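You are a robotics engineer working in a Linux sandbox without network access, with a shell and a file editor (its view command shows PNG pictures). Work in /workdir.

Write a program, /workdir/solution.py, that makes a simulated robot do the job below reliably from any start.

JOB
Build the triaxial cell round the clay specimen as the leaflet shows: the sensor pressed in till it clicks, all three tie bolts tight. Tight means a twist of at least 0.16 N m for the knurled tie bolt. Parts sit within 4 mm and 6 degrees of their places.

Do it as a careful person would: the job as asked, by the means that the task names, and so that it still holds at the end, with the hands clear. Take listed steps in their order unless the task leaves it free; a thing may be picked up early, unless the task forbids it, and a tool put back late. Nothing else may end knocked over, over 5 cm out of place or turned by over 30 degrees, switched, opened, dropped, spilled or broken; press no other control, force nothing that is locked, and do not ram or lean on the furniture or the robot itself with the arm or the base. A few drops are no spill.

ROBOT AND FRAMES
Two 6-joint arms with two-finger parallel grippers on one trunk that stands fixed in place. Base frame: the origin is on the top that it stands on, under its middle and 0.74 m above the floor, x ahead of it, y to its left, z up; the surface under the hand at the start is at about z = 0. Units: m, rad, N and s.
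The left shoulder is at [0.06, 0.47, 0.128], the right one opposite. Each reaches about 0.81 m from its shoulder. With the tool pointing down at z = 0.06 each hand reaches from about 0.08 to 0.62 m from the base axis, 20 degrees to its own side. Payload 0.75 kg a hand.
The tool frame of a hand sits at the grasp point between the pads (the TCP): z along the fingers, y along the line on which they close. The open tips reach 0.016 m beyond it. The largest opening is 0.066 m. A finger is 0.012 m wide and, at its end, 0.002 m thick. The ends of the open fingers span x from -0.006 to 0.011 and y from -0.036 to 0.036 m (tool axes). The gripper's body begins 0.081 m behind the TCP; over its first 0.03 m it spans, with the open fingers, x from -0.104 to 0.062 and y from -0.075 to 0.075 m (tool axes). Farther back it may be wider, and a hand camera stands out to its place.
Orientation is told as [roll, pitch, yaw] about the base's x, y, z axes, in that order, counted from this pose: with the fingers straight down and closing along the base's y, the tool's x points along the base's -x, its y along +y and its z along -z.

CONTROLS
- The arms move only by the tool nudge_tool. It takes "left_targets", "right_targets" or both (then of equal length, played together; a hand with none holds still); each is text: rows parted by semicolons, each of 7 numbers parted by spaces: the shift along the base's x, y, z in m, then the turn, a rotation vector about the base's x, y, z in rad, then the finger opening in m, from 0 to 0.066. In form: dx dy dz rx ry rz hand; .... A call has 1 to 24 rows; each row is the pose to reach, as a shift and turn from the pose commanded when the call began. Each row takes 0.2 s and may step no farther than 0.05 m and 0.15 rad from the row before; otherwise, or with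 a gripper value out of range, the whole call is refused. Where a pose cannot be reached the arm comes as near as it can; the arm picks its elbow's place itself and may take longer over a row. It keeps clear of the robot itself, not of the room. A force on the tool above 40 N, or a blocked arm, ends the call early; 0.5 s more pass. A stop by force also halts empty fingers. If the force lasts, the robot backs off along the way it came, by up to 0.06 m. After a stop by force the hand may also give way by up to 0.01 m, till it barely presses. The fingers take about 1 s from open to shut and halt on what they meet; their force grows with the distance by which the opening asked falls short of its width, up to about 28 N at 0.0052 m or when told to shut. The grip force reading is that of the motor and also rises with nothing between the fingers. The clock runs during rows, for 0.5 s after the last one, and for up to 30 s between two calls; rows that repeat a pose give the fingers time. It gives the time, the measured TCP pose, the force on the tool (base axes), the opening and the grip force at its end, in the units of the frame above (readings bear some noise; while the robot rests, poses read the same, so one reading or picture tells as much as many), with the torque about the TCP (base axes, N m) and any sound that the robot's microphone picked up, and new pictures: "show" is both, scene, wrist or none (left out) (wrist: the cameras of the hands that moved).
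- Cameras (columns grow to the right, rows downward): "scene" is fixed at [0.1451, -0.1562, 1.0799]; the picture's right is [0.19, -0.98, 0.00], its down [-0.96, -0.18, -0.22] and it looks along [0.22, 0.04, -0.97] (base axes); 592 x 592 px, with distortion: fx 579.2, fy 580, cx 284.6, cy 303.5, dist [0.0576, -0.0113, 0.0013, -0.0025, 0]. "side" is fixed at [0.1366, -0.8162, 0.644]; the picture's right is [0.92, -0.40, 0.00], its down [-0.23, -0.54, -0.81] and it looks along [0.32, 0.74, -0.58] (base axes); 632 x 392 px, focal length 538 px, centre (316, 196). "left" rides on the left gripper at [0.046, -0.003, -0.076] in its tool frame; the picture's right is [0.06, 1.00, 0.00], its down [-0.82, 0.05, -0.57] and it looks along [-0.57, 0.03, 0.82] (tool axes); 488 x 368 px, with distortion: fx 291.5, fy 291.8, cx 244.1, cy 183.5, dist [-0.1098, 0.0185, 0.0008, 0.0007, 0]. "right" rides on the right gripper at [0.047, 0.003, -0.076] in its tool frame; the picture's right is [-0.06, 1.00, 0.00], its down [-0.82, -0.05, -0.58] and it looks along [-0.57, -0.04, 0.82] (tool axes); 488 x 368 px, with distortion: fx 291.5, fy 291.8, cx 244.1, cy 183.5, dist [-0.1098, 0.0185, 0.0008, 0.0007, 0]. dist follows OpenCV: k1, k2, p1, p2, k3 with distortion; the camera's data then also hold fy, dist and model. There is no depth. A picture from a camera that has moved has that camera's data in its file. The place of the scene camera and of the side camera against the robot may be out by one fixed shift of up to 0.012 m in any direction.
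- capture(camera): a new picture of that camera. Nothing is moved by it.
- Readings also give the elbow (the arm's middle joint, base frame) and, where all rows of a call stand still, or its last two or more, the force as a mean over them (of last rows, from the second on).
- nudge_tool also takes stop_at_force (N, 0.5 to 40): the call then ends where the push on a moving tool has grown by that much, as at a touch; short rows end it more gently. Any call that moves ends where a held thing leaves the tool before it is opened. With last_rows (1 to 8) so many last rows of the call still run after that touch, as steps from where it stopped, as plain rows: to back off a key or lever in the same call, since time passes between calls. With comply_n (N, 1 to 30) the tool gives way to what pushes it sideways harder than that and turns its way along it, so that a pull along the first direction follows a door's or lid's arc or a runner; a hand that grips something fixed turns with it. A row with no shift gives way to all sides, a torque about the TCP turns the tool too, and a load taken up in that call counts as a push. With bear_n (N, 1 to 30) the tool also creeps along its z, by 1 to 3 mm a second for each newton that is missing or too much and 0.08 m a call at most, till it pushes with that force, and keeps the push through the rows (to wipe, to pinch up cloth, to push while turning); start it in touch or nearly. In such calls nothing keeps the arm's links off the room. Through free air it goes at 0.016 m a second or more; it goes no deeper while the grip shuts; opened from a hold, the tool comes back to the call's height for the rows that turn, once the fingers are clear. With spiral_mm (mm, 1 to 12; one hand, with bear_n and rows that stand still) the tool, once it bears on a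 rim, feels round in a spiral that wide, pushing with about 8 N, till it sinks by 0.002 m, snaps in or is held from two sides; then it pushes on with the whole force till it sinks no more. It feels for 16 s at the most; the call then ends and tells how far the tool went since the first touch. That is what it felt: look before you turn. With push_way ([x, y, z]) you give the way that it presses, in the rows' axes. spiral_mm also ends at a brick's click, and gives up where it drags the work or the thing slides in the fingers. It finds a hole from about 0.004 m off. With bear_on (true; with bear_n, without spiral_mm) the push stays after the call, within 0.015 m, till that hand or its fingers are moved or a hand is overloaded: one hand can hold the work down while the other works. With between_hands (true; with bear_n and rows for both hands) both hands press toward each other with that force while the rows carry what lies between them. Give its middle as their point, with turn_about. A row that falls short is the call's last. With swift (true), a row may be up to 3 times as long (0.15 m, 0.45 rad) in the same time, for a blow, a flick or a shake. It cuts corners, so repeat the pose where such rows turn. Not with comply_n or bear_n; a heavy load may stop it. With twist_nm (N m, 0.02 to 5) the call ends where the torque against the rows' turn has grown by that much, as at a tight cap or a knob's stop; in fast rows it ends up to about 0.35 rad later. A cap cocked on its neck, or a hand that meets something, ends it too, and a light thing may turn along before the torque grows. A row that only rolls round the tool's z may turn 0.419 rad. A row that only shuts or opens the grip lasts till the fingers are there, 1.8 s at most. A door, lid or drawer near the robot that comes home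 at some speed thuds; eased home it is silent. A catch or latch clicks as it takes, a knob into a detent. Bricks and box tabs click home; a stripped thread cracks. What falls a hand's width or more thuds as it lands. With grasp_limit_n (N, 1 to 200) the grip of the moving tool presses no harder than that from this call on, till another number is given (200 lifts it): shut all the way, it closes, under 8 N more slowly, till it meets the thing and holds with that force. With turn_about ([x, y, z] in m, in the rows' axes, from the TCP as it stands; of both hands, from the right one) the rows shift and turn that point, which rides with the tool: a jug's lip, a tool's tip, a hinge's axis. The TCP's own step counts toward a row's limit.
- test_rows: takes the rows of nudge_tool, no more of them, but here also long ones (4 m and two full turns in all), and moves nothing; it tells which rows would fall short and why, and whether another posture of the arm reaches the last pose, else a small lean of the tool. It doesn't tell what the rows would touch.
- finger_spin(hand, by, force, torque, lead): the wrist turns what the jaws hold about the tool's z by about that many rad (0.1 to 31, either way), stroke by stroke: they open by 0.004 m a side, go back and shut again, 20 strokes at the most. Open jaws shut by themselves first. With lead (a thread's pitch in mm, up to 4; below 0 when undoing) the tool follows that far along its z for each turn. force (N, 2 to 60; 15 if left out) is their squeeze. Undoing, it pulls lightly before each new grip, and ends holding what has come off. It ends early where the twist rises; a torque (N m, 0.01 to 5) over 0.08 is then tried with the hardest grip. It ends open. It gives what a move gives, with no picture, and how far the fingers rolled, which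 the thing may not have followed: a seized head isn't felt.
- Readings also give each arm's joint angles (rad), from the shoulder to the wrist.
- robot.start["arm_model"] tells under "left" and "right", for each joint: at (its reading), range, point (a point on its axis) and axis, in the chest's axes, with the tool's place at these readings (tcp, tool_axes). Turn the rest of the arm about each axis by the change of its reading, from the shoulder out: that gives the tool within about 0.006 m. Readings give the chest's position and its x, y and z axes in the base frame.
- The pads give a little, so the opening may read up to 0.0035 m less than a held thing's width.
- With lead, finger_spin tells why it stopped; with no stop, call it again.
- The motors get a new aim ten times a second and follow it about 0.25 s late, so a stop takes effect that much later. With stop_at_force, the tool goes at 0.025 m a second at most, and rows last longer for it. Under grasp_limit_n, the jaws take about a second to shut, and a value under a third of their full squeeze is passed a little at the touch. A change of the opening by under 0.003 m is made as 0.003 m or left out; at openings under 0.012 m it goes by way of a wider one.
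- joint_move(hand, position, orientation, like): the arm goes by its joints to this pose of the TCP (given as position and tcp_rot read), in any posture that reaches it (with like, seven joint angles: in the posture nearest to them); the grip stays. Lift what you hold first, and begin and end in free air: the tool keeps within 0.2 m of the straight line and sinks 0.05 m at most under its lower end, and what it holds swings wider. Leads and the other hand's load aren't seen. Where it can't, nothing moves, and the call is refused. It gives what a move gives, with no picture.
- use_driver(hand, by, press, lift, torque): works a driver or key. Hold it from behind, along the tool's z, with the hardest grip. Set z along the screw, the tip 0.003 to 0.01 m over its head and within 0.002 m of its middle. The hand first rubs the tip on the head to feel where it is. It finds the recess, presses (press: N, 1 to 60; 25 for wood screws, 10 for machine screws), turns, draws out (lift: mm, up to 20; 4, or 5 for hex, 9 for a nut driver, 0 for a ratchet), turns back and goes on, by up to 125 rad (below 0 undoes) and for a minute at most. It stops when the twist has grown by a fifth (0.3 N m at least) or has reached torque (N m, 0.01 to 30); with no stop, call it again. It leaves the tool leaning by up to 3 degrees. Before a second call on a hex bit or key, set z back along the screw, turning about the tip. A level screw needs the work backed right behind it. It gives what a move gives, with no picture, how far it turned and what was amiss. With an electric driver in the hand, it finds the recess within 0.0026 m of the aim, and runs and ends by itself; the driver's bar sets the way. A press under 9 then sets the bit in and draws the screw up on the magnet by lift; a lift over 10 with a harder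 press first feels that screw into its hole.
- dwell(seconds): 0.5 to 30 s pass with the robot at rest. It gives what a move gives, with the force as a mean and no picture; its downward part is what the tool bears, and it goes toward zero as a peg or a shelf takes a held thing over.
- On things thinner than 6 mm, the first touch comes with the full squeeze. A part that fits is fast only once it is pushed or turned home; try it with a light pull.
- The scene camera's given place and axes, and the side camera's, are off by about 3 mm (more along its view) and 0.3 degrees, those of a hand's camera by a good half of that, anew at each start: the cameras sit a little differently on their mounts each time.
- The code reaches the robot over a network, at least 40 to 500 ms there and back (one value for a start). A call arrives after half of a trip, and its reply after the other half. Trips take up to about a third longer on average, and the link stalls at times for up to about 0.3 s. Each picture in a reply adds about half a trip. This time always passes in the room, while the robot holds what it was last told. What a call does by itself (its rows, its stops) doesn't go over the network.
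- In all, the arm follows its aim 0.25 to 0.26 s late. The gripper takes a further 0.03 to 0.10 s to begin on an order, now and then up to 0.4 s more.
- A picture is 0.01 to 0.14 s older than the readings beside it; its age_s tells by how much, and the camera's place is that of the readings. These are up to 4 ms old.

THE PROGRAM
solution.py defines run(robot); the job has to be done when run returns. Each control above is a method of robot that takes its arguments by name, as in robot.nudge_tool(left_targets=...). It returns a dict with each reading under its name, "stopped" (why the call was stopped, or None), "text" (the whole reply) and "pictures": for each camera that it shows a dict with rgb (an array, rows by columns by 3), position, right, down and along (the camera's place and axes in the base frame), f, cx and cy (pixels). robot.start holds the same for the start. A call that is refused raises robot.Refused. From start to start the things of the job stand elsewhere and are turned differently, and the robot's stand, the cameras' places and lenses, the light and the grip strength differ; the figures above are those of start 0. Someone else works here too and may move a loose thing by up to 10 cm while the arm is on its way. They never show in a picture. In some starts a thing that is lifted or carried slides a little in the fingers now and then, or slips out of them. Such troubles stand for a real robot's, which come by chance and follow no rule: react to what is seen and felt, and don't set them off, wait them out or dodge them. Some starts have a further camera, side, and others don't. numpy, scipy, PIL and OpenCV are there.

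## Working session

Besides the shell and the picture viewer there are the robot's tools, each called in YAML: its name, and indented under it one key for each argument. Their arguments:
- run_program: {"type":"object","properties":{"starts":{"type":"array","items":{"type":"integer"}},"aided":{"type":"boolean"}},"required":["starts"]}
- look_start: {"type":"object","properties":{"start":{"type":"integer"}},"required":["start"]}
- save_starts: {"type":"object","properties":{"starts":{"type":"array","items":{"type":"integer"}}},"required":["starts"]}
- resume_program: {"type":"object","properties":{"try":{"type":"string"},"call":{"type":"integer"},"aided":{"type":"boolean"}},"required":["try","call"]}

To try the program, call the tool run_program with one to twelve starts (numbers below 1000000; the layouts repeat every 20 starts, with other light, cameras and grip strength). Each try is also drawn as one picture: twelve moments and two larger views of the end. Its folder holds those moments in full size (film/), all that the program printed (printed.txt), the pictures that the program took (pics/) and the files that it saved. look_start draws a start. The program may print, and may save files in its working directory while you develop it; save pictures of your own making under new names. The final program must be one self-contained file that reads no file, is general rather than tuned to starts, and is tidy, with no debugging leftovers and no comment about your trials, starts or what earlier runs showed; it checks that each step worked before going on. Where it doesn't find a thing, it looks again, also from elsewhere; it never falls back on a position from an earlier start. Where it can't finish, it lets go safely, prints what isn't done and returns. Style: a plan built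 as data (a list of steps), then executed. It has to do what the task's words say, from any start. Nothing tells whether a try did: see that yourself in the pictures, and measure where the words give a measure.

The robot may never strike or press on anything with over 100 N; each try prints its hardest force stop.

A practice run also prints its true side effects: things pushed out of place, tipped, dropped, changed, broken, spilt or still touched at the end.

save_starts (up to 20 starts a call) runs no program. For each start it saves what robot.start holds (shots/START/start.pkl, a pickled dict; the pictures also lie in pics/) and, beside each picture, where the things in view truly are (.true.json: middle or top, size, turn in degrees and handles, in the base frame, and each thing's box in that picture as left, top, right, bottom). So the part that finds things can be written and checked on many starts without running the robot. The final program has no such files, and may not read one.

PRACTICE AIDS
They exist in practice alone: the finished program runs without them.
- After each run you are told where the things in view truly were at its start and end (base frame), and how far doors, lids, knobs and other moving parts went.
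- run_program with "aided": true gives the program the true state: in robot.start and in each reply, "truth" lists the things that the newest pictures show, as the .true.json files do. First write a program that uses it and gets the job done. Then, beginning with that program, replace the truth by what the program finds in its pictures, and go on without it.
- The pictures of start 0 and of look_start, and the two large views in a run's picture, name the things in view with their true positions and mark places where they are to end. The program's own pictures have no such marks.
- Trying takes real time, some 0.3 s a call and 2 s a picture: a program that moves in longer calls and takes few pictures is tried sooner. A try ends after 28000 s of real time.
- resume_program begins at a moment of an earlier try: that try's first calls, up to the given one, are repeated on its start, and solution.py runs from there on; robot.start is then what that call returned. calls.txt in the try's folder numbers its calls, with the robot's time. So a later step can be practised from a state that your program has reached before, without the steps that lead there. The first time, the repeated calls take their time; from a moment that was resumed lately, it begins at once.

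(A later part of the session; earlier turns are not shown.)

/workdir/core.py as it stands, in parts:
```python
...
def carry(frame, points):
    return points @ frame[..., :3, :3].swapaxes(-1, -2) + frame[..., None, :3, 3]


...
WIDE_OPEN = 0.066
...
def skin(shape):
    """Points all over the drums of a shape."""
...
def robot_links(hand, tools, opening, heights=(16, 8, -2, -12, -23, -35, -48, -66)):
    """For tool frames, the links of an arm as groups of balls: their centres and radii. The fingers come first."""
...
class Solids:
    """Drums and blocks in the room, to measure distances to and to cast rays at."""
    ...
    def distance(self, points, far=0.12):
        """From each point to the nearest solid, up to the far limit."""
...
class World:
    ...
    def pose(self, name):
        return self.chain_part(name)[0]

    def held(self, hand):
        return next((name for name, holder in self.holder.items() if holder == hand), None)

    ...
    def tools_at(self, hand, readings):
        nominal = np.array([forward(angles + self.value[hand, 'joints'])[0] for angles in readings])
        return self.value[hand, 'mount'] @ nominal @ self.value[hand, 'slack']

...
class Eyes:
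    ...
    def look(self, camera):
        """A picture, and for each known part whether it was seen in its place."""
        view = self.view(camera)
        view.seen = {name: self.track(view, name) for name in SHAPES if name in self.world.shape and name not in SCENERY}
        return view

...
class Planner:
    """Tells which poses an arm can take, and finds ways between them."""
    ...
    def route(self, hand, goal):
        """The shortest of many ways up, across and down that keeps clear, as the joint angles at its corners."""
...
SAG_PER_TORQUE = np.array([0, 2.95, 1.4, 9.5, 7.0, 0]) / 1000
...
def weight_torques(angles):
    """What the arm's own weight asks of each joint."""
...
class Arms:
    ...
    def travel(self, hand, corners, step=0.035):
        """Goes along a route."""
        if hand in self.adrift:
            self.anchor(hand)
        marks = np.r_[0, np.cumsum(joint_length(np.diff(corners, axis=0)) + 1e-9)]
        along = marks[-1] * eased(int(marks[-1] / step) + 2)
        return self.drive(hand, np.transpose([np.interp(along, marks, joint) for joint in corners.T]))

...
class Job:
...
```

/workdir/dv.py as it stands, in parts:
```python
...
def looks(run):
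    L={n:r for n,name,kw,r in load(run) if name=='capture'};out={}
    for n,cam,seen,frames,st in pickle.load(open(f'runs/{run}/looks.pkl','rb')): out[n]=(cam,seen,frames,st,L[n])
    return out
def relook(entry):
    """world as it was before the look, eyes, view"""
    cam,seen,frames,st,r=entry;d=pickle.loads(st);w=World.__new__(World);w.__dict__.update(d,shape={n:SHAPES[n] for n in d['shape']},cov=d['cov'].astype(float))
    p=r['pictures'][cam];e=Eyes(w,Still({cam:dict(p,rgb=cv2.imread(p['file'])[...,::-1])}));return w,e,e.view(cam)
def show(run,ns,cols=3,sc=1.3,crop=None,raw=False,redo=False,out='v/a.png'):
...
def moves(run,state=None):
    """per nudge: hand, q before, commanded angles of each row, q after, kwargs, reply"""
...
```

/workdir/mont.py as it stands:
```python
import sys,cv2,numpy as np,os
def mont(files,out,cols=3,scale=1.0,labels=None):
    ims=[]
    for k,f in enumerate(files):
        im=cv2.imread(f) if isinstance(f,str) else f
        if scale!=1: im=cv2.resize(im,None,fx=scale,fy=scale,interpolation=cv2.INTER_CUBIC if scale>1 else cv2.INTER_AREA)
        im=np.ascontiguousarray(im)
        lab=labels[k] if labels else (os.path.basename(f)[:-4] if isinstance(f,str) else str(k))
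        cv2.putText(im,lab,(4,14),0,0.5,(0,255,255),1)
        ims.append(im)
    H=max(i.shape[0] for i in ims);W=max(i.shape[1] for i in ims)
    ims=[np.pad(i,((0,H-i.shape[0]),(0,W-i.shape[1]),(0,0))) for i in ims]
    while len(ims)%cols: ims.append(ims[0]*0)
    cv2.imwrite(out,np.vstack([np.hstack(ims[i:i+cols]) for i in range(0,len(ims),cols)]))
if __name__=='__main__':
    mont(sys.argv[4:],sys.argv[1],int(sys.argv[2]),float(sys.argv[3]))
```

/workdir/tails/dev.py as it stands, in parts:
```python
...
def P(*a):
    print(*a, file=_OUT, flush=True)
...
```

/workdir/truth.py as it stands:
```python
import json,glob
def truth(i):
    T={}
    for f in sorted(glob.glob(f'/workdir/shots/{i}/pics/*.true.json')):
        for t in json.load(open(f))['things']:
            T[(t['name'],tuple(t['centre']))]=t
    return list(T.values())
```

```bash
cd /workdir && cat dv.py; cat tails/log.py tails/dev.py tails/x.py; cat mk dl; cat shapefit.py
```

```text
"""offline helpers"""
import os;os.environ['OPENBLAS_NUM_THREADS']='1'
from core import *
import core,pickle,time,json,glob
from mont import mont
from truth import truth
np.set_printoptions(precision=1,suppress=True,linewidth=200)
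NM={'triaxial cell base':'base','porous stone':'stone','clay specimen':'clay','loading cap':'cap','clear tube':'tube','head plate':'head','loading ram':'ram','pressure sensor':'sensor','knurled tie bolt':'bolt','bolt rack':'rack','leaflet':'leaflet'}
def true_poses(Tr):
    out={};cnt={}
    for t in Tr:
        if t['name'] not in NM: continue
        k=NM[t['name']];R=turn(Z,np.radians(t['yaw']));p=np.array(t['centre'],float)
        if k=='sensor': R=R@turn(X,np.pi/2)
        else: p[2]=t['foot_top_z'][0]
        if k=='base': p=p+R@[0,.0265,0]
        if k=='rack': p=p+R@[0,.042,0]
        if k=='leaflet': p=p+R@[0,-.0965,0]
        if k in('stone','bolt'): cnt[k]=cnt.get(k,0)+1;k+=' %d'%cnt[k]
        out[k]=rigid(R,p)
    return out
def err(name,pose,TP):
    c=[(norm((pose-M)[:2,3]),M) for k,M in TP.items() if k.split()[0]==name.split()[0]]
    if not c: return np.full(4,np.nan)
    M=min(c,key=lambda c:c[0])[1];s=SHAPES[name].symmetry
    yaw=wrap(bearing(pose[:3,2])-bearing(M[:3,2])) if name=='sensor' else wrap(bearing(pose[:3,0])-bearing(M[:3,0]),2*np.pi/s) if s else 0
    return np.r_[(pose-M)[:3,3]*1000,np.degrees(yaw)]
def draw(view,world,sc=1,eyes=None):
    im=cv2.resize(view.rgb[...,::-1].astype(np.uint8),None,fx=sc,fy=sc,interpolation=cv2.INTER_CUBIC);e=eyes or Eyes(world,None)
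    for n in world.shape:
        fr=world.seen_from(view.camera,n)[0];o=Fitter(view,world.shape[n],e.screens(view,n)).visible(fr)
        col={True:(0,255,0),False:(0,0,255),None:(255,0,255)}[getattr(view,'seen',{}).get(n,True)]
        for u in view.project(carry(fr,o.points)): cv2.circle(im,tuple(np.round(((u+.5)*sc-.5)*16).astype(int)),10,col,-1,cv2.LINE_AA,4)
    return im
class Still:
    def __init__(s,pics): s.pics=pics
    def picture(s,c): return s.pics[c]
def load(run):
    L=pickle.load(open(f'runs/{run}/log.pkl','rb'));files=sorted(glob.glob(f'runs/{run}/pics/*.png'));files=[f for f in files if '/000_' not in f];k=0
    for n,name,kw,r in L:
        if name=='capture': r['pictures'][kw['camera']]['file']=files[k];assert kw['camera'] in files[k];k+=1
    return L
class Replay(Arms):
    """steps through a log up to each next capture"""
    def __init__(s,run):
        s.L=load(run);s.start=s.reply=s.L[0][3];s.world=World(s.start);s.robot=s;s.k=0
    def next(s):
        while s.k+1<len(s.L):
            s.k+=1;n,name,kw,r=s.L[s.k]
            if name=='capture': return kw['camera']
            if 'left_position' in r: s.take_in(r)
    def capture(s,camera):
        r=s.L[s.k][3];p=r['pictures'][camera];return {'pictures':{camera:dict(p,rgb=cv2.imread(p['file'])[...,::-1])}}
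SW=[r.split('/')[1] for r in sorted(glob.glob('runs/01[01]_*'))]
def rel(w,TP,thr=1.2):
    N=[n for n in w.shape if n not in SCENERY];E=np.array([err(n,w.pose(n),TP) for n in N]);P=np.array([w.pose(n)[:2,3]*1000 for n in N]);ok=np.isfinite(E[:,0])&(norm(E[:,:2]-np.nanmedian(E[:,:2],0),axis=1)<12)
    A=np.zeros((len(N),2,3));A[:,0,0]=A[:,1,1]=1;A[:,0,2]=-P[:,1];A[:,1,2]=P[:,0];x=np.linalg.lstsq(A[ok].reshape(-1,3),E[ok,:2].ravel(),rcond=None)[0];R=E[:,:2]-A@x
    return 'rms %.2f '%np.sqrt((R[ok]**2).mean())+' '.join('%s(%.0f %.0f)'%(n,*r) for n,r in zip(N,R) if not norm(r)<thr*1.4)+' yaw '+' '.join('%s %.1f'%(n[:2],e[3]-np.degrees(x[2])) for n,e in zip(N,E) if n in('base','head','sensor'))
def looks(run):
    L={n:r for n,name,kw,r in load(run) if name=='capture'};out={}
    for n,cam,seen,frames,st in pickle.load(open(f'runs/{run}/looks.pkl','rb')): out[n]=(cam,seen,frames,st,L[n])
    return out
def relook(entry):
    """world as it was before the look, eyes, view"""
    cam,seen,frames,st,r=entry;d=pickle.loads(st);w=World.__new__(World);w.__dict__.update(d,shape={n:SHAPES[n] for n in d['shape']},cov=d['cov'].astype(float))
    p=r['pictures'][cam];e=Eyes(w,Still({cam:dict(p,rgb=cv2.imread(p['file'])[...,::-1])}));return w,e,e.view(cam)
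def show(run,ns,cols=3,sc=1.3,crop=None,raw=False,redo=False,out='v/a.png'):
    K=looks(run);ims=[];ns=[n for n in ns if n in K]
    for n in ns:
        cam,seen,frames,st,r=K[n];w,e,v=relook(K[n])
        if redo: v=e.look(cam);frames={k:w.seen_from(cam,k)[0] for k in w.shape};seen=v.seen
        im=cv2.resize(v.rgb[...,::-1].astype(np.uint8),None,fx=sc,fy=sc,interpolation=cv2.INTER_CUBIC)
        for k,fr in frames.items():
            if raw or k not in w.shape or k in SCENERY: continue
            o=Fitter(v,SHAPES[k],e.screens(v,k)).visible(fr);col={True:(0,255,0),False:(0,0,255),None:(255,0,255)}[seen.get(k)]
            for u in v.project(carry(fr,o.points)): cv2.circle(im,tuple(np.round(((u+.5)*sc-.5)*16).astype(int)),9,col,-1,cv2.LINE_AA,4)
        if crop:
            k,z,size=crop;u=v.project(carry(frames[k],np.array([z if np.ndim(z) else [0,0,z]])*MM))[0];im=cv2.getRectSubPix(im,(int(size*sc),)*2,tuple(map(float,(u+.5)*sc-.5)))
        ims.append(im)
    mont(ims,out,cols,1,[f'{n} {K[n][0]}' for n in ns])
def moves(run,state=None):
    """per nudge: hand, q before, commanded angles of each row, q after, kwargs, reply"""
    L=pickle.load(open(f'runs/{run}/log.pkl','rb'));last=L[0][3];cmd={h:read_tool(last,h) for h in HANDS};out=[]
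    if state: cmd=pickle.load(open('runs/'+state,'rb'))[2]['command']
    ang=lambda r,h:read_angles(r,h,[read_tool(r,h)])
    for n,name,kw,r in L[1:]:
        if 'left_position' not in r: continue
        if name=='joint_move': cmd[kw['hand']]=read_tool(last,kw['hand'])
        if name=='nudge_tool':
            h='left' if 'left_targets' in kw else 'right';R=np.array([x.split() for x in kw[h+'_targets'].split(';')],float)
            F=rigid(Rotation.from_rotvec(R[:,3:6]).as_matrix()@cmd[h][:3,:3],cmd[h][:3,3]+R[:,:3]);cmd[h]=F[-1]
            if r['stopped'] or 'out of reach' in r['text']: cmd[h]=read_tool(r,h)
            out.append((n,h,ang(last,h),inverse(shift(-SHOULDER[h])@F),ang(r,h),kw,r))
        last=r
    return out
import pickle as _pk, time as _time
class Logged:
    def __init__(s, robot, n0=0):
        s.robot, s.start, s.Refused, s.log, s.n = robot, robot.start, robot.Refused, [], n0
        s.log.append((n0, 'start', {}, s.strip(robot.start)))
    def strip(s, r):
        r = dict(r); r['pictures'] = {c: {k: v for k, v in p.items() if k != 'rgb'} for c, p in r.get('pictures', {}).items()}
        return r
    def __getattr__(s, name):
        def call(**kw):
            s.n += 1
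            r = getattr(s.robot, name)(**kw)
            s.log.append((s.n, name, kw, s.strip(r)))
            return r
        return call
    def dump(s):
        _pk.dump(s.log, open('log.pkl', 'wb'))
import os as _os, traceback as _tb, sys as _sys
np.set_printoptions(precision=1, suppress=True, linewidth=200)
_OUT = open('dev.txt', 'w')
def P(*a):
    print(*a, file=_OUT, flush=True)
def _wrap(cls, name, after):
    f = getattr(cls, name)
    def g(self, *a, **k):
        r = f(self, *a, **k); after(self, r, *a, **k); return r
    setattr(cls, name, g)
_LOOKS = []
def _look(self, view, camera):
    n = self.arms.robot.n
    _LOOKS.append((n, camera, dict(view.seen), {k: self.world.seen_from(camera, k)[0] for k in self.world.shape}, _pk.dumps(self._before)))
    bad = [k for k, s in view.seen.items() if s is False]
    P(f'  {n} look {camera} ok:', ''.join(k[0] + k[-1] + ' ' for k, s in view.seen.items() if s), 'BAD' * bool(bad), *bad)
_v = Eyes.view
def _view(self, camera):
    v = _v(self, camera); self._before = dict(self.world.__dict__, shape=list(self.world.shape), value=dict(self.world.value), cov=self.world.cov.astype(np.float32), angles=dict(self.world.angles), holder=dict(self.world.holder)); return v
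Eyes.view = _view
_wrap(Eyes, 'look', _look)
def _follow(self, r, hand, tools, free=True, **k):
    tools = self.world.tools_at(hand, tools)
    d = (self.world.tool(hand) - tools[-1])[:3, 3] * 1000
    P(f'  {self.robot.n} move {hand[0]} {len(tools)} rows t={self.reply["time_s"]:.0f} miss', d, r or '', *[l for l in self.reply['text'].split('\n') if 'heard' in l])
_wrap(Arms, 'drive', _follow)
_wrap(Arms, 'grip', lambda self, r, hand, opening, **k: P(f'  {self.robot.n} grip {hand[0]} {opening*1000:.0f} ->', self.reply[hand + '_opening'] * 1000, self.reply[hand + '_gripper_force'], r or ''))
_wrap(Job, 'offset', lambda self, r, name, seat: P('     offset', name, r * 1000, 'lean', round(np.degrees(lean(self.world.pose(name))), 1)))
_t = Job.take
def _take(self, name, choice):
    P('TAKE', name, choice.hand, 'cost %.1f' % choice.cost, np.degrees(to_polar(choice.hand, self.world.pose(name) @ choice.grasp)[3:5])); _t(self, name, choice)
    P('     in hand vs plan', log6(choice.grasp @ self.world.value[name]) * 1000)
Job.take = _take
def _save(job, robot, k):
    _pk.dump((k, {**job.world.__dict__, 'shape': list(job.world.shape)}, {a: b for a, b in job.arms.__dict__.items() if a not in ('robot', 'world', 'reply')},
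              {a: b for a, b in job.eyes.__dict__.items() if a not in ('arms', 'world', '_before', 'sums')}, {a: b for a, b in job.__dict__.items() if a not in ('arms', 'world', 'eyes', 'planner')}), open(f'state_{robot.n}.pkl', 'wb'))
def _restore(robot, path):
    k, w, a, e, j = _pk.load(open(path, 'rb'))
    job = Job.__new__(Job); job.world = World.__new__(World); job.world.__dict__.update(w, shape={n: SHAPES[n] for n in w['shape']})
    job.arms = Arms(robot, job.world); job.arms.__dict__.update(a); job.planner = Planner(job.world); job.eyes = Eyes(job.world, job.arms); job.eyes.__dict__.update(e); job.active = None; job.__dict__.update(j)
    robot.n = int(path.split('_')[-1][:-4])
    return job, k
def run(robot):
    robot = Logged(robot); cfg = CFG
    try:
        if 'state' in cfg:
            job, first = _restore(robot, '/workdir/runs/' + cfg['state'])
        else:
            job, first = Job(robot), 0
            job.survey()
        for k, st in list(enumerate(plan()))[first:cfg.get('last', 99)]:
            job.arms.take_in(robot.dwell(seconds=0.5)); _save(job, robot, k)
            P('STEP', k, st.part, 'call', robot.n, 'cpu %.0f' % _time.process_time()); print('step', k, st.part, 'call', robot.n)
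            job.carry_out(st)
            job.offset(st.part, job.seat(st))
        job.arms.take_in(robot.dwell(seconds=0.5)); _save(job, robot, k + 1); print('end call', robot.n)
    except SystemExit:
        job.arms.take_in(robot.dwell(seconds=0.5)); _save(job, robot, k); print('exit call', robot.n)
    except Exception:
        P(_tb.format_exc()); print(_tb.format_exc()[-600:])
    finally:
        robot.dump(); _pk.dump(_LOOKS, open('looks.pkl', 'wb'))
_g = Job.go
def _go(self, hand, goal):
    if self.world.held(hand): self.eyes.look(OTHER[hand])
    _g(self, hand, goal)
    if self.world.held(hand):
        self.eyes.look(OTHER[hand]); self.eyes.look(hand); raise SystemExit
Job.go = _go
#!/bin/bash
# ./mk "dict(...)" [tail]
echo "CFG = ${1:-dict()}" > tails/cfg.py; python3 build.py tails/log.py tails/cfg.py tails/dev.py $2
#!/bin/bash
# ./dl run [from-pattern] : compact dev log
f=runs/$1/dev.txt
sed -n "/${2:-.}/,/${3:-NEVER}/p" $f | sed -e 's/ rows t=/@/; s/ miss//; s/ look left ok:/ L:/; s/ look right ok:/ R:/; s/ look scene ok:/ S:/; s/ move / /; s/000000000000[0-9]*//' | awk '/STEP|TAKE/{print ""} {printf "%s|", $0} END{print ""}' | tr -s ' '
from dv import *
def gather(runs,name,far=0.35,every=1):
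    out=[]
    for run in runs:
        for n,K in list(looks(run).items())[::every]:
            cam,seen,frames,st,r=K
            for k in frames:
                if k.split()[0]==name and cam!='scene' and seen.get(k) and norm(frames[k][:3,3])<far:
                    w,e,v=relook(K)
                    if k in w.shape: out.append([v,frames[k].copy(),e.screens(v,k),f'{run}:{n}'])
    return out
def fit(V,build,p,sig=2.0,reaches=(5,4,3,2,2)):
    names=list(p);x=np.array([p[k] for k in names],float);x0=x.copy();n=len(x)
    B=lambda x:build(**dict(zip(names,x)))
    for reach in reaches:
        H=np.eye(n)/sig**2;g=(x0-x)/sig**2;sh=B(x);ps=[B(x+1e-4*d) for d in np.eye(n)];keepers=[];sup=[]
        for item in V:
            v,fr,scr,_=item;F=Fitter(v,sh,scr);eye=inv(fr)[:3,3];o=outline(sh,eye,v.focal[0])
            keep=F.unscreened(fr,o.points)&~F.itself.hide(o.points,eye,-0.2*MM)
            if keep.sum()<25: continue
            os_=[outline(s,eye,v.focal[0]) for s in ps]
            if any(len(q.points)!=len(keep) for q in os_): continue
            e=Outline(*(a[keep] for a in o));px,nm,mo=F.drawn(fr,e)
            Js=np.array([((v.project(carry(fr,q.points[keep]))-px)*nm).sum(1)/1e-4 for q in os_]).T;Jp=np.einsum('ni,nij->nj',nm,mo)
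            off,stg=v.nearest_edges(px,nm,reach);wt=np.clip((stg-FAINTEST_EDGE)/6,0,1)/(1+(off/(0.35*reach))**2);sup.append(((abs(off)<.9)&(stg>3.5)).mean())
            wt*=4*min(1,60/wt.sum())
            A=Jp.T@(Jp*wt[:,None])+np.diag(spread(1.0,6)**-2);Bm=Jp.T@(Js*wt[:,None]);a=Jp.T@(wt*off)
            H+=Js.T@(Js*wt[:,None])-Bm.T@np.linalg.solve(A,Bm);g+=Js.T@(wt*off)-Bm.T@np.linalg.solve(A,a);keepers.append((item,A,Bm,a))
        dx=np.linalg.solve(H,g);x+=dx
        for item,A,Bm,a in keepers: item[1]=item[1]@exp6(np.linalg.solve(A,a-Bm@dx))
    print(len(keepers),'views support %.2f'%np.mean(sup),' '.join('%s=%.2f(%.2f)'%t for t in zip(names,x,np.sqrt(np.diag(inv(H))))))
    return B(x)
def picture(V,sh,idx,at,size=110,sc=5,cols=3):
    ims=[]
    for i in idx:
        v,fr,scr,lb=V[i];im=cv2.resize(v.rgb[...,::-1].astype(np.uint8),None,fx=sc,fy=sc,interpolation=cv2.INTER_CUBIC)
        for u in v.project(carry(fr,Fitter(v,sh,scr).visible(fr).points)): cv2.circle(im,tuple(np.round(((u+.5)*sc-.5)*16).astype(int)),20,(0,255,0),-1,cv2.LINE_AA,4)
        u=v.project(carry(fr,np.array([at])*MM))[0];ims.append(cv2.getRectSubPix(im,(int(size*sc),)*2,tuple(map(float,(u+.5)*sc-.5))))
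    mont(ims,'v/a.png',cols,1,[V[i][3] for i in idx])
```

```bash
cd /workdir && ./dl 019_start18; python3 -c "
from dv import *
K=looks('019_start18');print([(n,K[n][0]) for n in K])
show('019_start18',list(K),cols=3,sc=1.2)
"
```

```text
STEP 7 bolt 1 call 329 cpu 0|
TAKE bolt 1 right cost 1.0 [19.6 7.1]| 330 r 10@622 [ 0.9 -0.4 2.7] | 331 R: b1 | 332 r 6@626 [-2. -0.9 -1.1] | 333 R: b1 | 334 r 1@628 [ 0.5 -0.6 -0.2] | 335 r 3@630 [ 1. -0.8 0.1] | 336 R: b1 | 337 grip r 0 -> 27.0 33.2 | 338 r 5@635 [ 0.2 0.4 -0.3] | 339 R: b1 | in hand vs plan [-0. -1.9 0.7 -9.3 1.4 2.4]| 340 l 14@641 [-1.9 0.4 1.5] | 341 L: be sr BAD head tube| 342 r 15@647 [-0.8 0.5 -1.2] | 343 L: be sr b1 BAD head tube| 344 R: be b1 BAD head|
[(331, 'right'), (333, 'right'), (336, 'right'), (339, 'right'), (341, 'left'), (343, 'left'), (344, 'right')]
```

View /workdir/v/a.png

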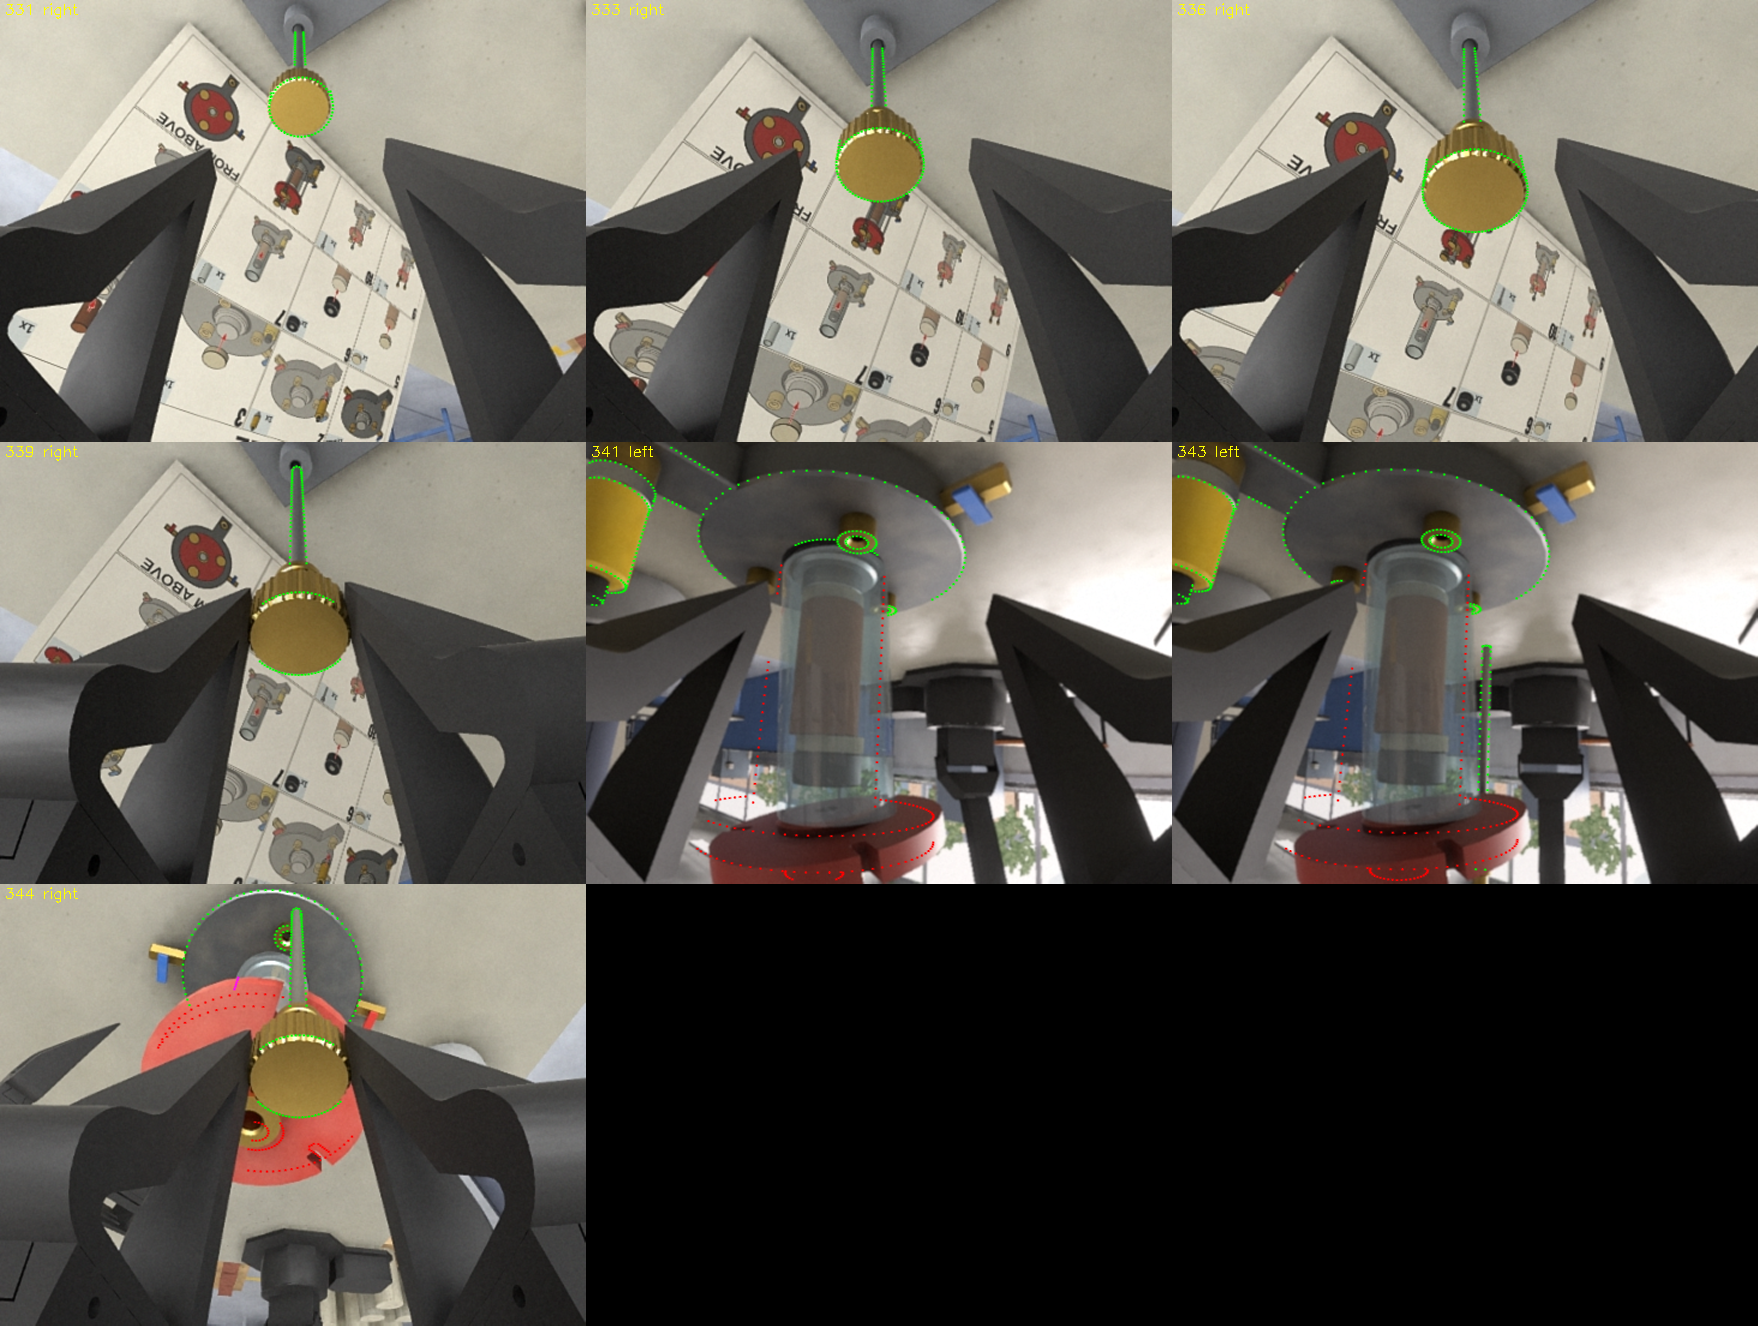

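```bash
cd /workdir && ./dl 017_start18 "STEP 6"; ls runs/019_start18 runs/019_start18/film; tail -20 runs/019_start18/calls.txt | cut -c1-220; cat t_p.py
```

```text
STEP 6 head call 296 cpu 7|
TAKE head left cost 0.7 [-90.2 15. ]| 297 l 20@569 [-0.8 0.3 0.9] | 298 L: hd | 299 l 5@572 [0.9 0. 0.3] | 300 L: hd | 301 l 3@575 [ 0.6 0.1 -0.2] | 302 L: hd | 303 grip l 0 -> 27.3 33.0 | 304 l 5@580 [ 0.4 0. -0.1] | 305 L: hd | in hand vs plan [-0.3 0.6 0.2 4.4 -3.2 -3.6]| 306 r 9@584 [ 0.1 0.6 -0.6] | 308 l 25@592 [ 0.1 0. -1.7] | 309 L: hd | 310 R: be hd te | 311 l 2@595 [-0.5 0.8 -3.3] | 312 l 1@596 [ 0.2 -1. -0.9] | 313 L: hd rm | 314 R: be hd te | 315 l 2@599 [-0.2 -0.3 -4.9] | 316 l 1@601 [ 0.5 -1. 2.4] | 317 l 1@602 [-0.4 -0. -2.2] | 318 l 1@604 [ 0.1 -0.3 1.2] | 319 L: hd rm | 320 R: be hd te | offset head [-0. -0.2 0.9] lean 0.0| 321 l 3@608 [ 0. -0.4 1.9] | 322 L: hd rm | 323 R: be hd te | offset head [ 0. -0.5 0.4] lean 0.2| 324 grip l 42 -> 42.3 0.1 | 325 l 8@613 [0.3 0.5 7.4] | 326 L: hd rm | 327 R: be hd te | offset head [-0.1 -0.4 0.1] lean 0.0|
runs/019_start18:
calls.txt
dev.txt
film
film.png
log.pkl
looks.pkl
pics
printed.txt
solution.py
state_329.pkl
state_345.pkl

runs/019_start18/film:
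00_614s.png
01_614s.png
02_614s.png
03_647s.png
04_647s.png
05_647s.png
06_647s.png
07_647s.png
08_647s.png
09_650s.png
10_650s.png
11_650s.png
326 613.4 s capture
327 614.0 s capture
328 615.2 s dwell
329 616.4 s dwell
330 622.2 s nudge_tool
331 622.6 s capture
332 625.6 s nudge_tool
333 625.9 s capture
334 628.1 s nudge_tool
335 630.3 s nudge_tool
336 630.7 s capture
337 632.5 s nudge_tool
338 635.2 s nudge_tool
339 635.5 s capture
340 641.4 s nudge_tool
341 641.7 s capture
342 647.4 s nudge_tool
343 647.8 s capture
344 648.4 s capture
345 649.9 s dwell
from dv import *
K=looks('018_start18')
w,e,v=relook(K[341]);pl=Planner(w)
for n,h,q0,C,q1,kw,r in moves('018_start18','017_start18/state_328.pkl'):
    if n in(339,340):
        T=w.tools_at(h,np.array([c+SAG_PER_TORQUE*weight_torques(c) for c in C]))
        S=Solids([(w.shape[k],w.pose(k)) for k in('head','tube')])
        print(n,h)
        for t in T:
            links=robot_links(h,t,w.opening[h])
            if w.held(h): links.append((carry(t@w.value[w.held(h)],skin(w.shape[w.held(h)])),0))
            print((t[:3,3]-w.pose('base')[:3,3])*1000,np.array([(S.distance(c)-rr).min() for c,rr in links])*1000)
```

```bash
cd /workdir && cat > t_p.py <<'E'
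from dv import *
K=looks('019_start18')
w,e,v=relook(K[339]);pl=Planner(w)
for n,h,q0,C,q1,kw,r in moves('019_start18','017_start18/state_328.pkl'):
    if n in(330,340):
        T=w.tools_at(h,np.array([c+SAG_PER_TORQUE*weight_torques(c) for c in C]))
        S=Solids([(w.shape[k],w.pose(k)) for k in('head','tube')])
        print(n,h,r['text'][:300])
        for t,c in zip(T,C):
            links=robot_links(h,t,w.opening[h])
            if w.held(h): links.append((carry(t@w.value[w.held(h)],skin(w.shape[w.held(h)])),0))
            print((t[:3,3]-w.pose('base')[:3,3])*1000,np.degrees(c),np.array([(S.distance(c)-rr).min() for c,rr in links])*1000)
E
python3 t_p.py
```

```text
330 right time_s: 622.2
left_position: [0.1907, -0.0597, 0.2621]
left_tcp_rot: [-0.009, -0.305, -1.344]
left_ft_force: [2.2, -7.1, 2.5]
left_wrist_torque: [0.08, 0.04, 0.01]
left_opening: 0.0423
left_gripper_force: 0.1
left_joint angles: [1.323, 0.518, 0.0, 0.735, 0.014, 1.585, -0.021]
left_elbow: [0.1089, 0.
[  70.8 -128.2  297.3] [ 39.2  -7.7  86.5  22.5  95.5 -74.8] [120.  120.  102.  106.   95.   78.   68.   78.   53.4]
[  78.4 -128.5  296.4] [ 38.6  -6.9  85.7  21.9  95.4 -72.9] [120.  120.  102.  106.   95.   78.   68.   78.   59.2]
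[  91.5 -129.4  294.5] [ 37.7  -5.4  84.2  20.9  95.3 -69.6] [120.  120.  102.  106.   95.   78.   68.   78.   70.1]
[ 113.6 -131.7  290.9] [ 36.1  -2.9  81.7  19.2  95.1 -64.1] [120.  120.  102.  106.   95.   78.   68.   78.   90.7]
[ 129.1 -134.4  288.1] [ 34.9  -1.3  80.   18.   94.9 -60.2] [120. 120. 102. 106.  95.  78.  68.  78. 106.]
[ 144.5 -137.   285.3] [ 33.8   0.5  78.2  16.7  94.8 -56.3] [120. 120. 102. 106.  95.  78.  68.  78. 120.]
[ 162.6 -141.6  281.5] [ 32.5   2.5  76.2  15.3  94.5 -51.7] [120. 120. 102. 106.  95.  78.  68.  78. 120.]
[ 180.6 -146.2  277.6] [ 31.2   4.6  74.   13.9  94.4 -47.1] [120. 120. 102. 106.  95.  78.  68.  78. 120.]
[ 198.3 -152.3  273.3] [ 29.8   6.5  72.1  12.5  94.1 -42.5] [120. 120. 102. 106.  95.  78.  68.  78. 120.]
[ 216.  -158.5  268.9] [ 28.5   8.7  69.9  11.   94.1 -37.9] [120. 120. 102. 106.  95.  78.  68.  78. 120.]
[ 230.6 -164.9  264.8] [ 27.4  10.3  68.2   9.8  93.8 -34. ] [120. 120. 102. 106.  95.  78.  68.  78. 120.]
[ 245.2 -171.3  260.7] [ 26.3  12.1  66.3   8.6  93.8 -30.1] [120. 120. 102. 106.  95.  78.  68.  78. 120.]
[ 265.4 -181.9  254.5] [ 24.7  14.6  63.8   6.9  93.6 -24.5] [120. 120. 102. 106.  95.  78.  68.  78. 120.]
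[ 277.2 -188.7  250.6] [ 23.8  16.   62.4   5.9  93.4 -21.2] [120. 120. 102. 106.  95.  78.  68.  78. 120.]
[ 283.9 -192.8  248.3] [ 23.2  16.9  61.5   5.3  93.4 -19.3] [120. 120. 102. 106.  95.  78.  68.  78. 120.]
[ 283.9 -192.8  248.3] [ 23.2  16.9  61.5   5.3  93.4 -19.3] [120. 120. 102. 106.  95.  78.  68.  78. 120.]
[ 283.9 -192.8  248.3] [ 23.2  16.9  61.5   5.3  93.4 -19.3] [120. 120. 102. 106.  95.  78.  68.  78. 120.]
[ 279.5 -193.1  254.6] [ 23.3  15.8  61.9   5.4  93.5 -19.4] [120. 120. 102. 106.  95.  78.  68.  78. 120.]
340 left time_s: 641.4
left_position: [0.2875, -0.0289, 0.1027]
left_tcp_rot: [0.082, -0.719, -2.43]
left_ft_force: [-2.3, 3.2, -2.7]
left_wrist_torque: [0.13, 0.03, -0.14]
left_opening: 0.066
left_gripper_force: 0.1
left_joint angles: [0.902, 0.62, 0.0, 1.237, 0.759, 1.246, -1.735]
left_elbow: [0.1982, 0.29
[ -3.7  18.7 249.5] [-75.7  29.2  42.   -1.   90.6   1.5] [ 48.7  49.6 102.  106.   95.   78.   68.   78. ]
[ -0.9  19.5 246.6] [-74.9  29.3  42.3  -2.4  90.5   4.3] [ 45.8  47.3 102.  106.   95.   78.   68.   78. ]
[  3.1  20.6 242.6] [-73.7  29.5  42.8  -4.3  90.4   8.2] [ 42.   44.6 102.  106.   95.   78.   68.   78. ]
[  9.1  22.5 236.9] [-72.   29.7  43.6  -7.2  90.1  14.2] [ 37.1  40.9 102.  106.   95.   78.   68.   78. ]
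[ 17.8  25.2 229.6] [-69.5  30.   44.6 -11.3  89.8  22.7] [ 31.5  38.4 102.  106.   95.   78.   68.   78. ]
[ 23.5  27.2 225.7] [-67.9  30.1  45.6 -14.   89.3  28.3] [ 28.7  38.  102.  106.   95.   78.   68.   78. ]
[ 29.2  29.1 221.7] [-66.3  30.4  46.1 -16.7  89.3  33.9] [ 26.7  33.6 102.  106.   95.   78.   68.   78. ]
[ 36.2  31.5 218.1] [-64.4  30.5  47.2 -19.9  88.7  40.5] [ 27.   30.2 102.  106.   95.   78.   68.   78. ]
[ 43.2  33.9 214.6] [-62.5  30.9  47.7 -23.1  88.8  47.1] [ 29.3  27.9 102.  106.   95.   78.   68.   78. ]
[ 51.3  36.7 212. ] [-60.4  31.   49.  -26.6  88.1  54.4] [ 30.2  28.8 102.  106.   95.   78.   68.   78. ]
[ 59.4  39.5 209.5] [-58.4  31.5  49.5 -30.   88.2  61.5] [ 28.3  31.1 102.  106.   95.   78.   68.   78. ]
[ 68.2  42.5 208.4] [-56.3  31.5  50.8 -33.5  87.5  68.7] [ 30.   35.3 102.  106.   95.   78.   68.   78. ]
[ 77.   45.5 207.2] [-54.2  32.   51.4 -37.   87.6  75.8] [ 33.8  40.4 102.  106.   95.   78.   68.   78. ]
[ 90.6  48.6 195.9] [-51.4  32.7  54.3 -41.9  85.7  87. ] [ 33.7  45.  102.  106.   95.   78.   68.   78. ]
[ 90.1  45.8 158.8] [-51.6  33.6  59.9 -42.6  80.8  91.3] [ 25.5  40.   96.3 106.   95.   78.   68.   78. ]
[ 89.7  46.5 129.9] [-51.6  34.3  64.2 -43.1  77.   94.6] [ 36.3  50.3  81.  106.   82.7  78.   68.   78. ]
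[ 88.8  48.3 109.7] [-51.6  34.9  67.2 -43.4  74.3  96.9] [ 44.1  57.9  74.6 106.   64.9  78.   68.   78. ]
[88.  50.1 96.4] [-51.6  35.2  69.1 -43.7  72.6  98.4] [ 49.2  62.4  72.8 106.   53.9  78.   68.   78. ]
[87.3 51.6 87. ] [-51.6  35.4  70.5 -43.8  71.4  99.5] [ 52.9  65.5  72.7 106.   46.7  78.   68.   78. ]
[87.3 51.6 87. ] [-51.6  35.4  70.5 -43.8  71.4  99.5] [ 52.9  65.5  72.7 106.   46.7  78.   68.   78. ]
[87.3 51.6 87. ] [-51.6  35.4  70.5 -43.8  71.4  99.5] [ 52.9  65.5  72.7 106.   46.7  78.   68.   78. ]
[ 88.7  50.3 100.3] [-51.6  34.2  70.1 -43.7  71.5  99.3] [ 48.7  61.1  73.7 106.   56.9  78.   68.   78. ]
```

View /workdir/runs/019_start18/film.png

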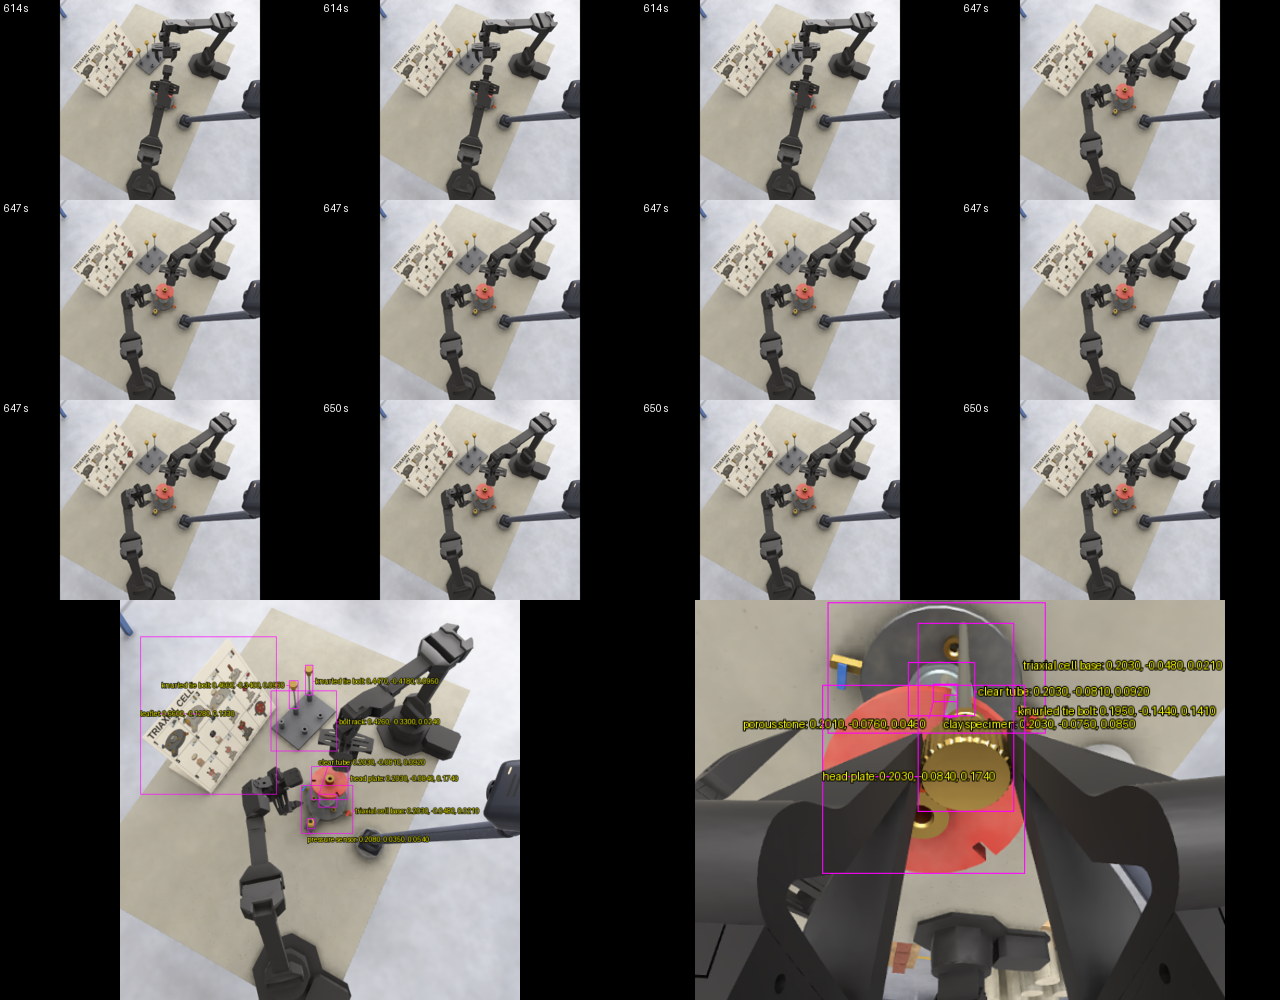

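```bash
cd /workdir && cat > tails/x.py <<'E'
def _co(self, step):
    self.eyes.look('left'); self.eyes.look('right')
    w=self.world
    goal=w.tools_at('left',[np.radians([-51.6,34.2,70.1,-43.7,71.5,99.3])])[0]
    self.arms.jaws['left']=WIDE_OPEN
    c=self.planner.route('left',goal); P(np.degrees(c))
    self.arms.travel('left',c)
    self.eyes.look('right'); self.eyes.look('left')
    raise SystemExit
Job.carry_out=_co
E
./mk "dict(last=8,state='017_start18/state_328.pkl')" tails/x.py
```

```text
(no output)
```

resume_program:
  try: "017_start18"
  call: 328

```text
start 18: the program ran to its end; ended at 626 s after 7 calls; force stops 0; side effects: none; picture: runs/020_start18/film.png
truly, at the start (base frame, m): triaxial cell base middle [0.203, -0.048, 0.021], turned 176.0 degrees; porous stone middle [0.449, -0.1, 0.004], turned 11.0 degrees; clay specimen middle [0.389, -0.117, 0.035], turned 97.0 degrees; porous stone middle [0.223, 0.188, 0.004], turned 107.0 degrees; loading cap middle [0.431, 0.35, 0.008], turned -102.0 degrees; clear tube middle [0.301, 0.165, 0.066], turned 19.0 degrees; head plate middle [0.092, 0.287, 0.018], turned -157.0 degrees; loading ram middle [0.249, -0.316, 0.038], turned -90.0 degrees; pressure sensor middle [0.459, -0.499, 0.012], turned 102.0 degrees; knurled tie bolt middle [0.485, -0.262, 0.095], turned -104.0 degrees; knurled tie bolt middle [0.466, -0.34, 0.095], turned -104.0 degrees; knurled tie bolt middle [0.447, -0.418, 0.095], turned -104.0 degrees; bolt rack middle [0.426, -0.33, 0.024], turned -104.0 degrees; leaflet middle [0.66, -0.128, 0.133], turned -95.0 degrees
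truly, at the end (base frame, m): triaxial cell base middle [0.203, -0.048, 0.021], turned 176.0 degrees; porous stone middle [0.204, -0.078, 0.124], turned 32.0 degrees; clay specimen middle [0.203, -0.075, 0.085], turned 113.0 degrees; porous stone middle [0.201, -0.076, 0.046], turned -76.0 degrees; loading cap middle [0.202, -0.079, 0.136], turned -146.0 degrees; clear tube middle [0.203, -0.081, 0.092], turned 8.0 degrees; head plate middle [0.203, -0.084, 0.174], turned -66.0 degrees; loading ram middle [0.249, -0.316, 0.038], turned -90.0 degrees; pressure sensor middle [0.208, 0.035, 0.054], turned -176.0 degrees; knurled tie bolt middle [0.485, -0.262, 0.095], turned -104.0 degrees; knurled tie bolt middle [0.466, -0.34, 0.095], turned -104.0 degrees; knurled tie bolt middle [0.447, -0.418, 0.095], turned -104.0 degrees; bolt rack middle [0.426, -0.33, 0.024], turned -104.0 degrees; leaflet middle [0.66, -0.128, 0.133], turned -95.0 degrees
step 7 bolt 1 call 329
exit call 335
```

```bash
cd /workdir && cat runs/020_start18/dev.txt; python3 -c "
from dv import *
show('020_start18',[330,331,333,334],cols=2,sc=1.6)
"; grep -n "head\|tube" runs/017_start18/printed.txt | tail -5; ls runs/017_start18
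```

```text
STEP 7 bolt 1 call 329 cpu 0
  330 look left ok: rm  BAD head
  331 look right ok: be te  BAD head
[[-75.8  29.8  42.   -0.8  90.8   1.2]
 [-75.8  29.8  42.   -0.8  90.8   1.2]
 [-58.9  19.9  62.7 -17.2  90.7  79.7]
 [-51.6  34.2  70.1 -43.7  71.5  99.3]]
  332 move l 14 rows t=623 miss [ 0.5 -0.1  2.6] 
  333 look right ok: be te  BAD head
  334 look left ok: be sr  BAD head tube
1:step 5 tube call 244
2:tube: the tube is not in the hand
3:step 6 head call 296
calls.txt
dev.txt
film
film.png
log.pkl
looks.pkl
pics
printed.txt
solution.py
state_244.pkl
state_296.pkl
state_328.pkl
```

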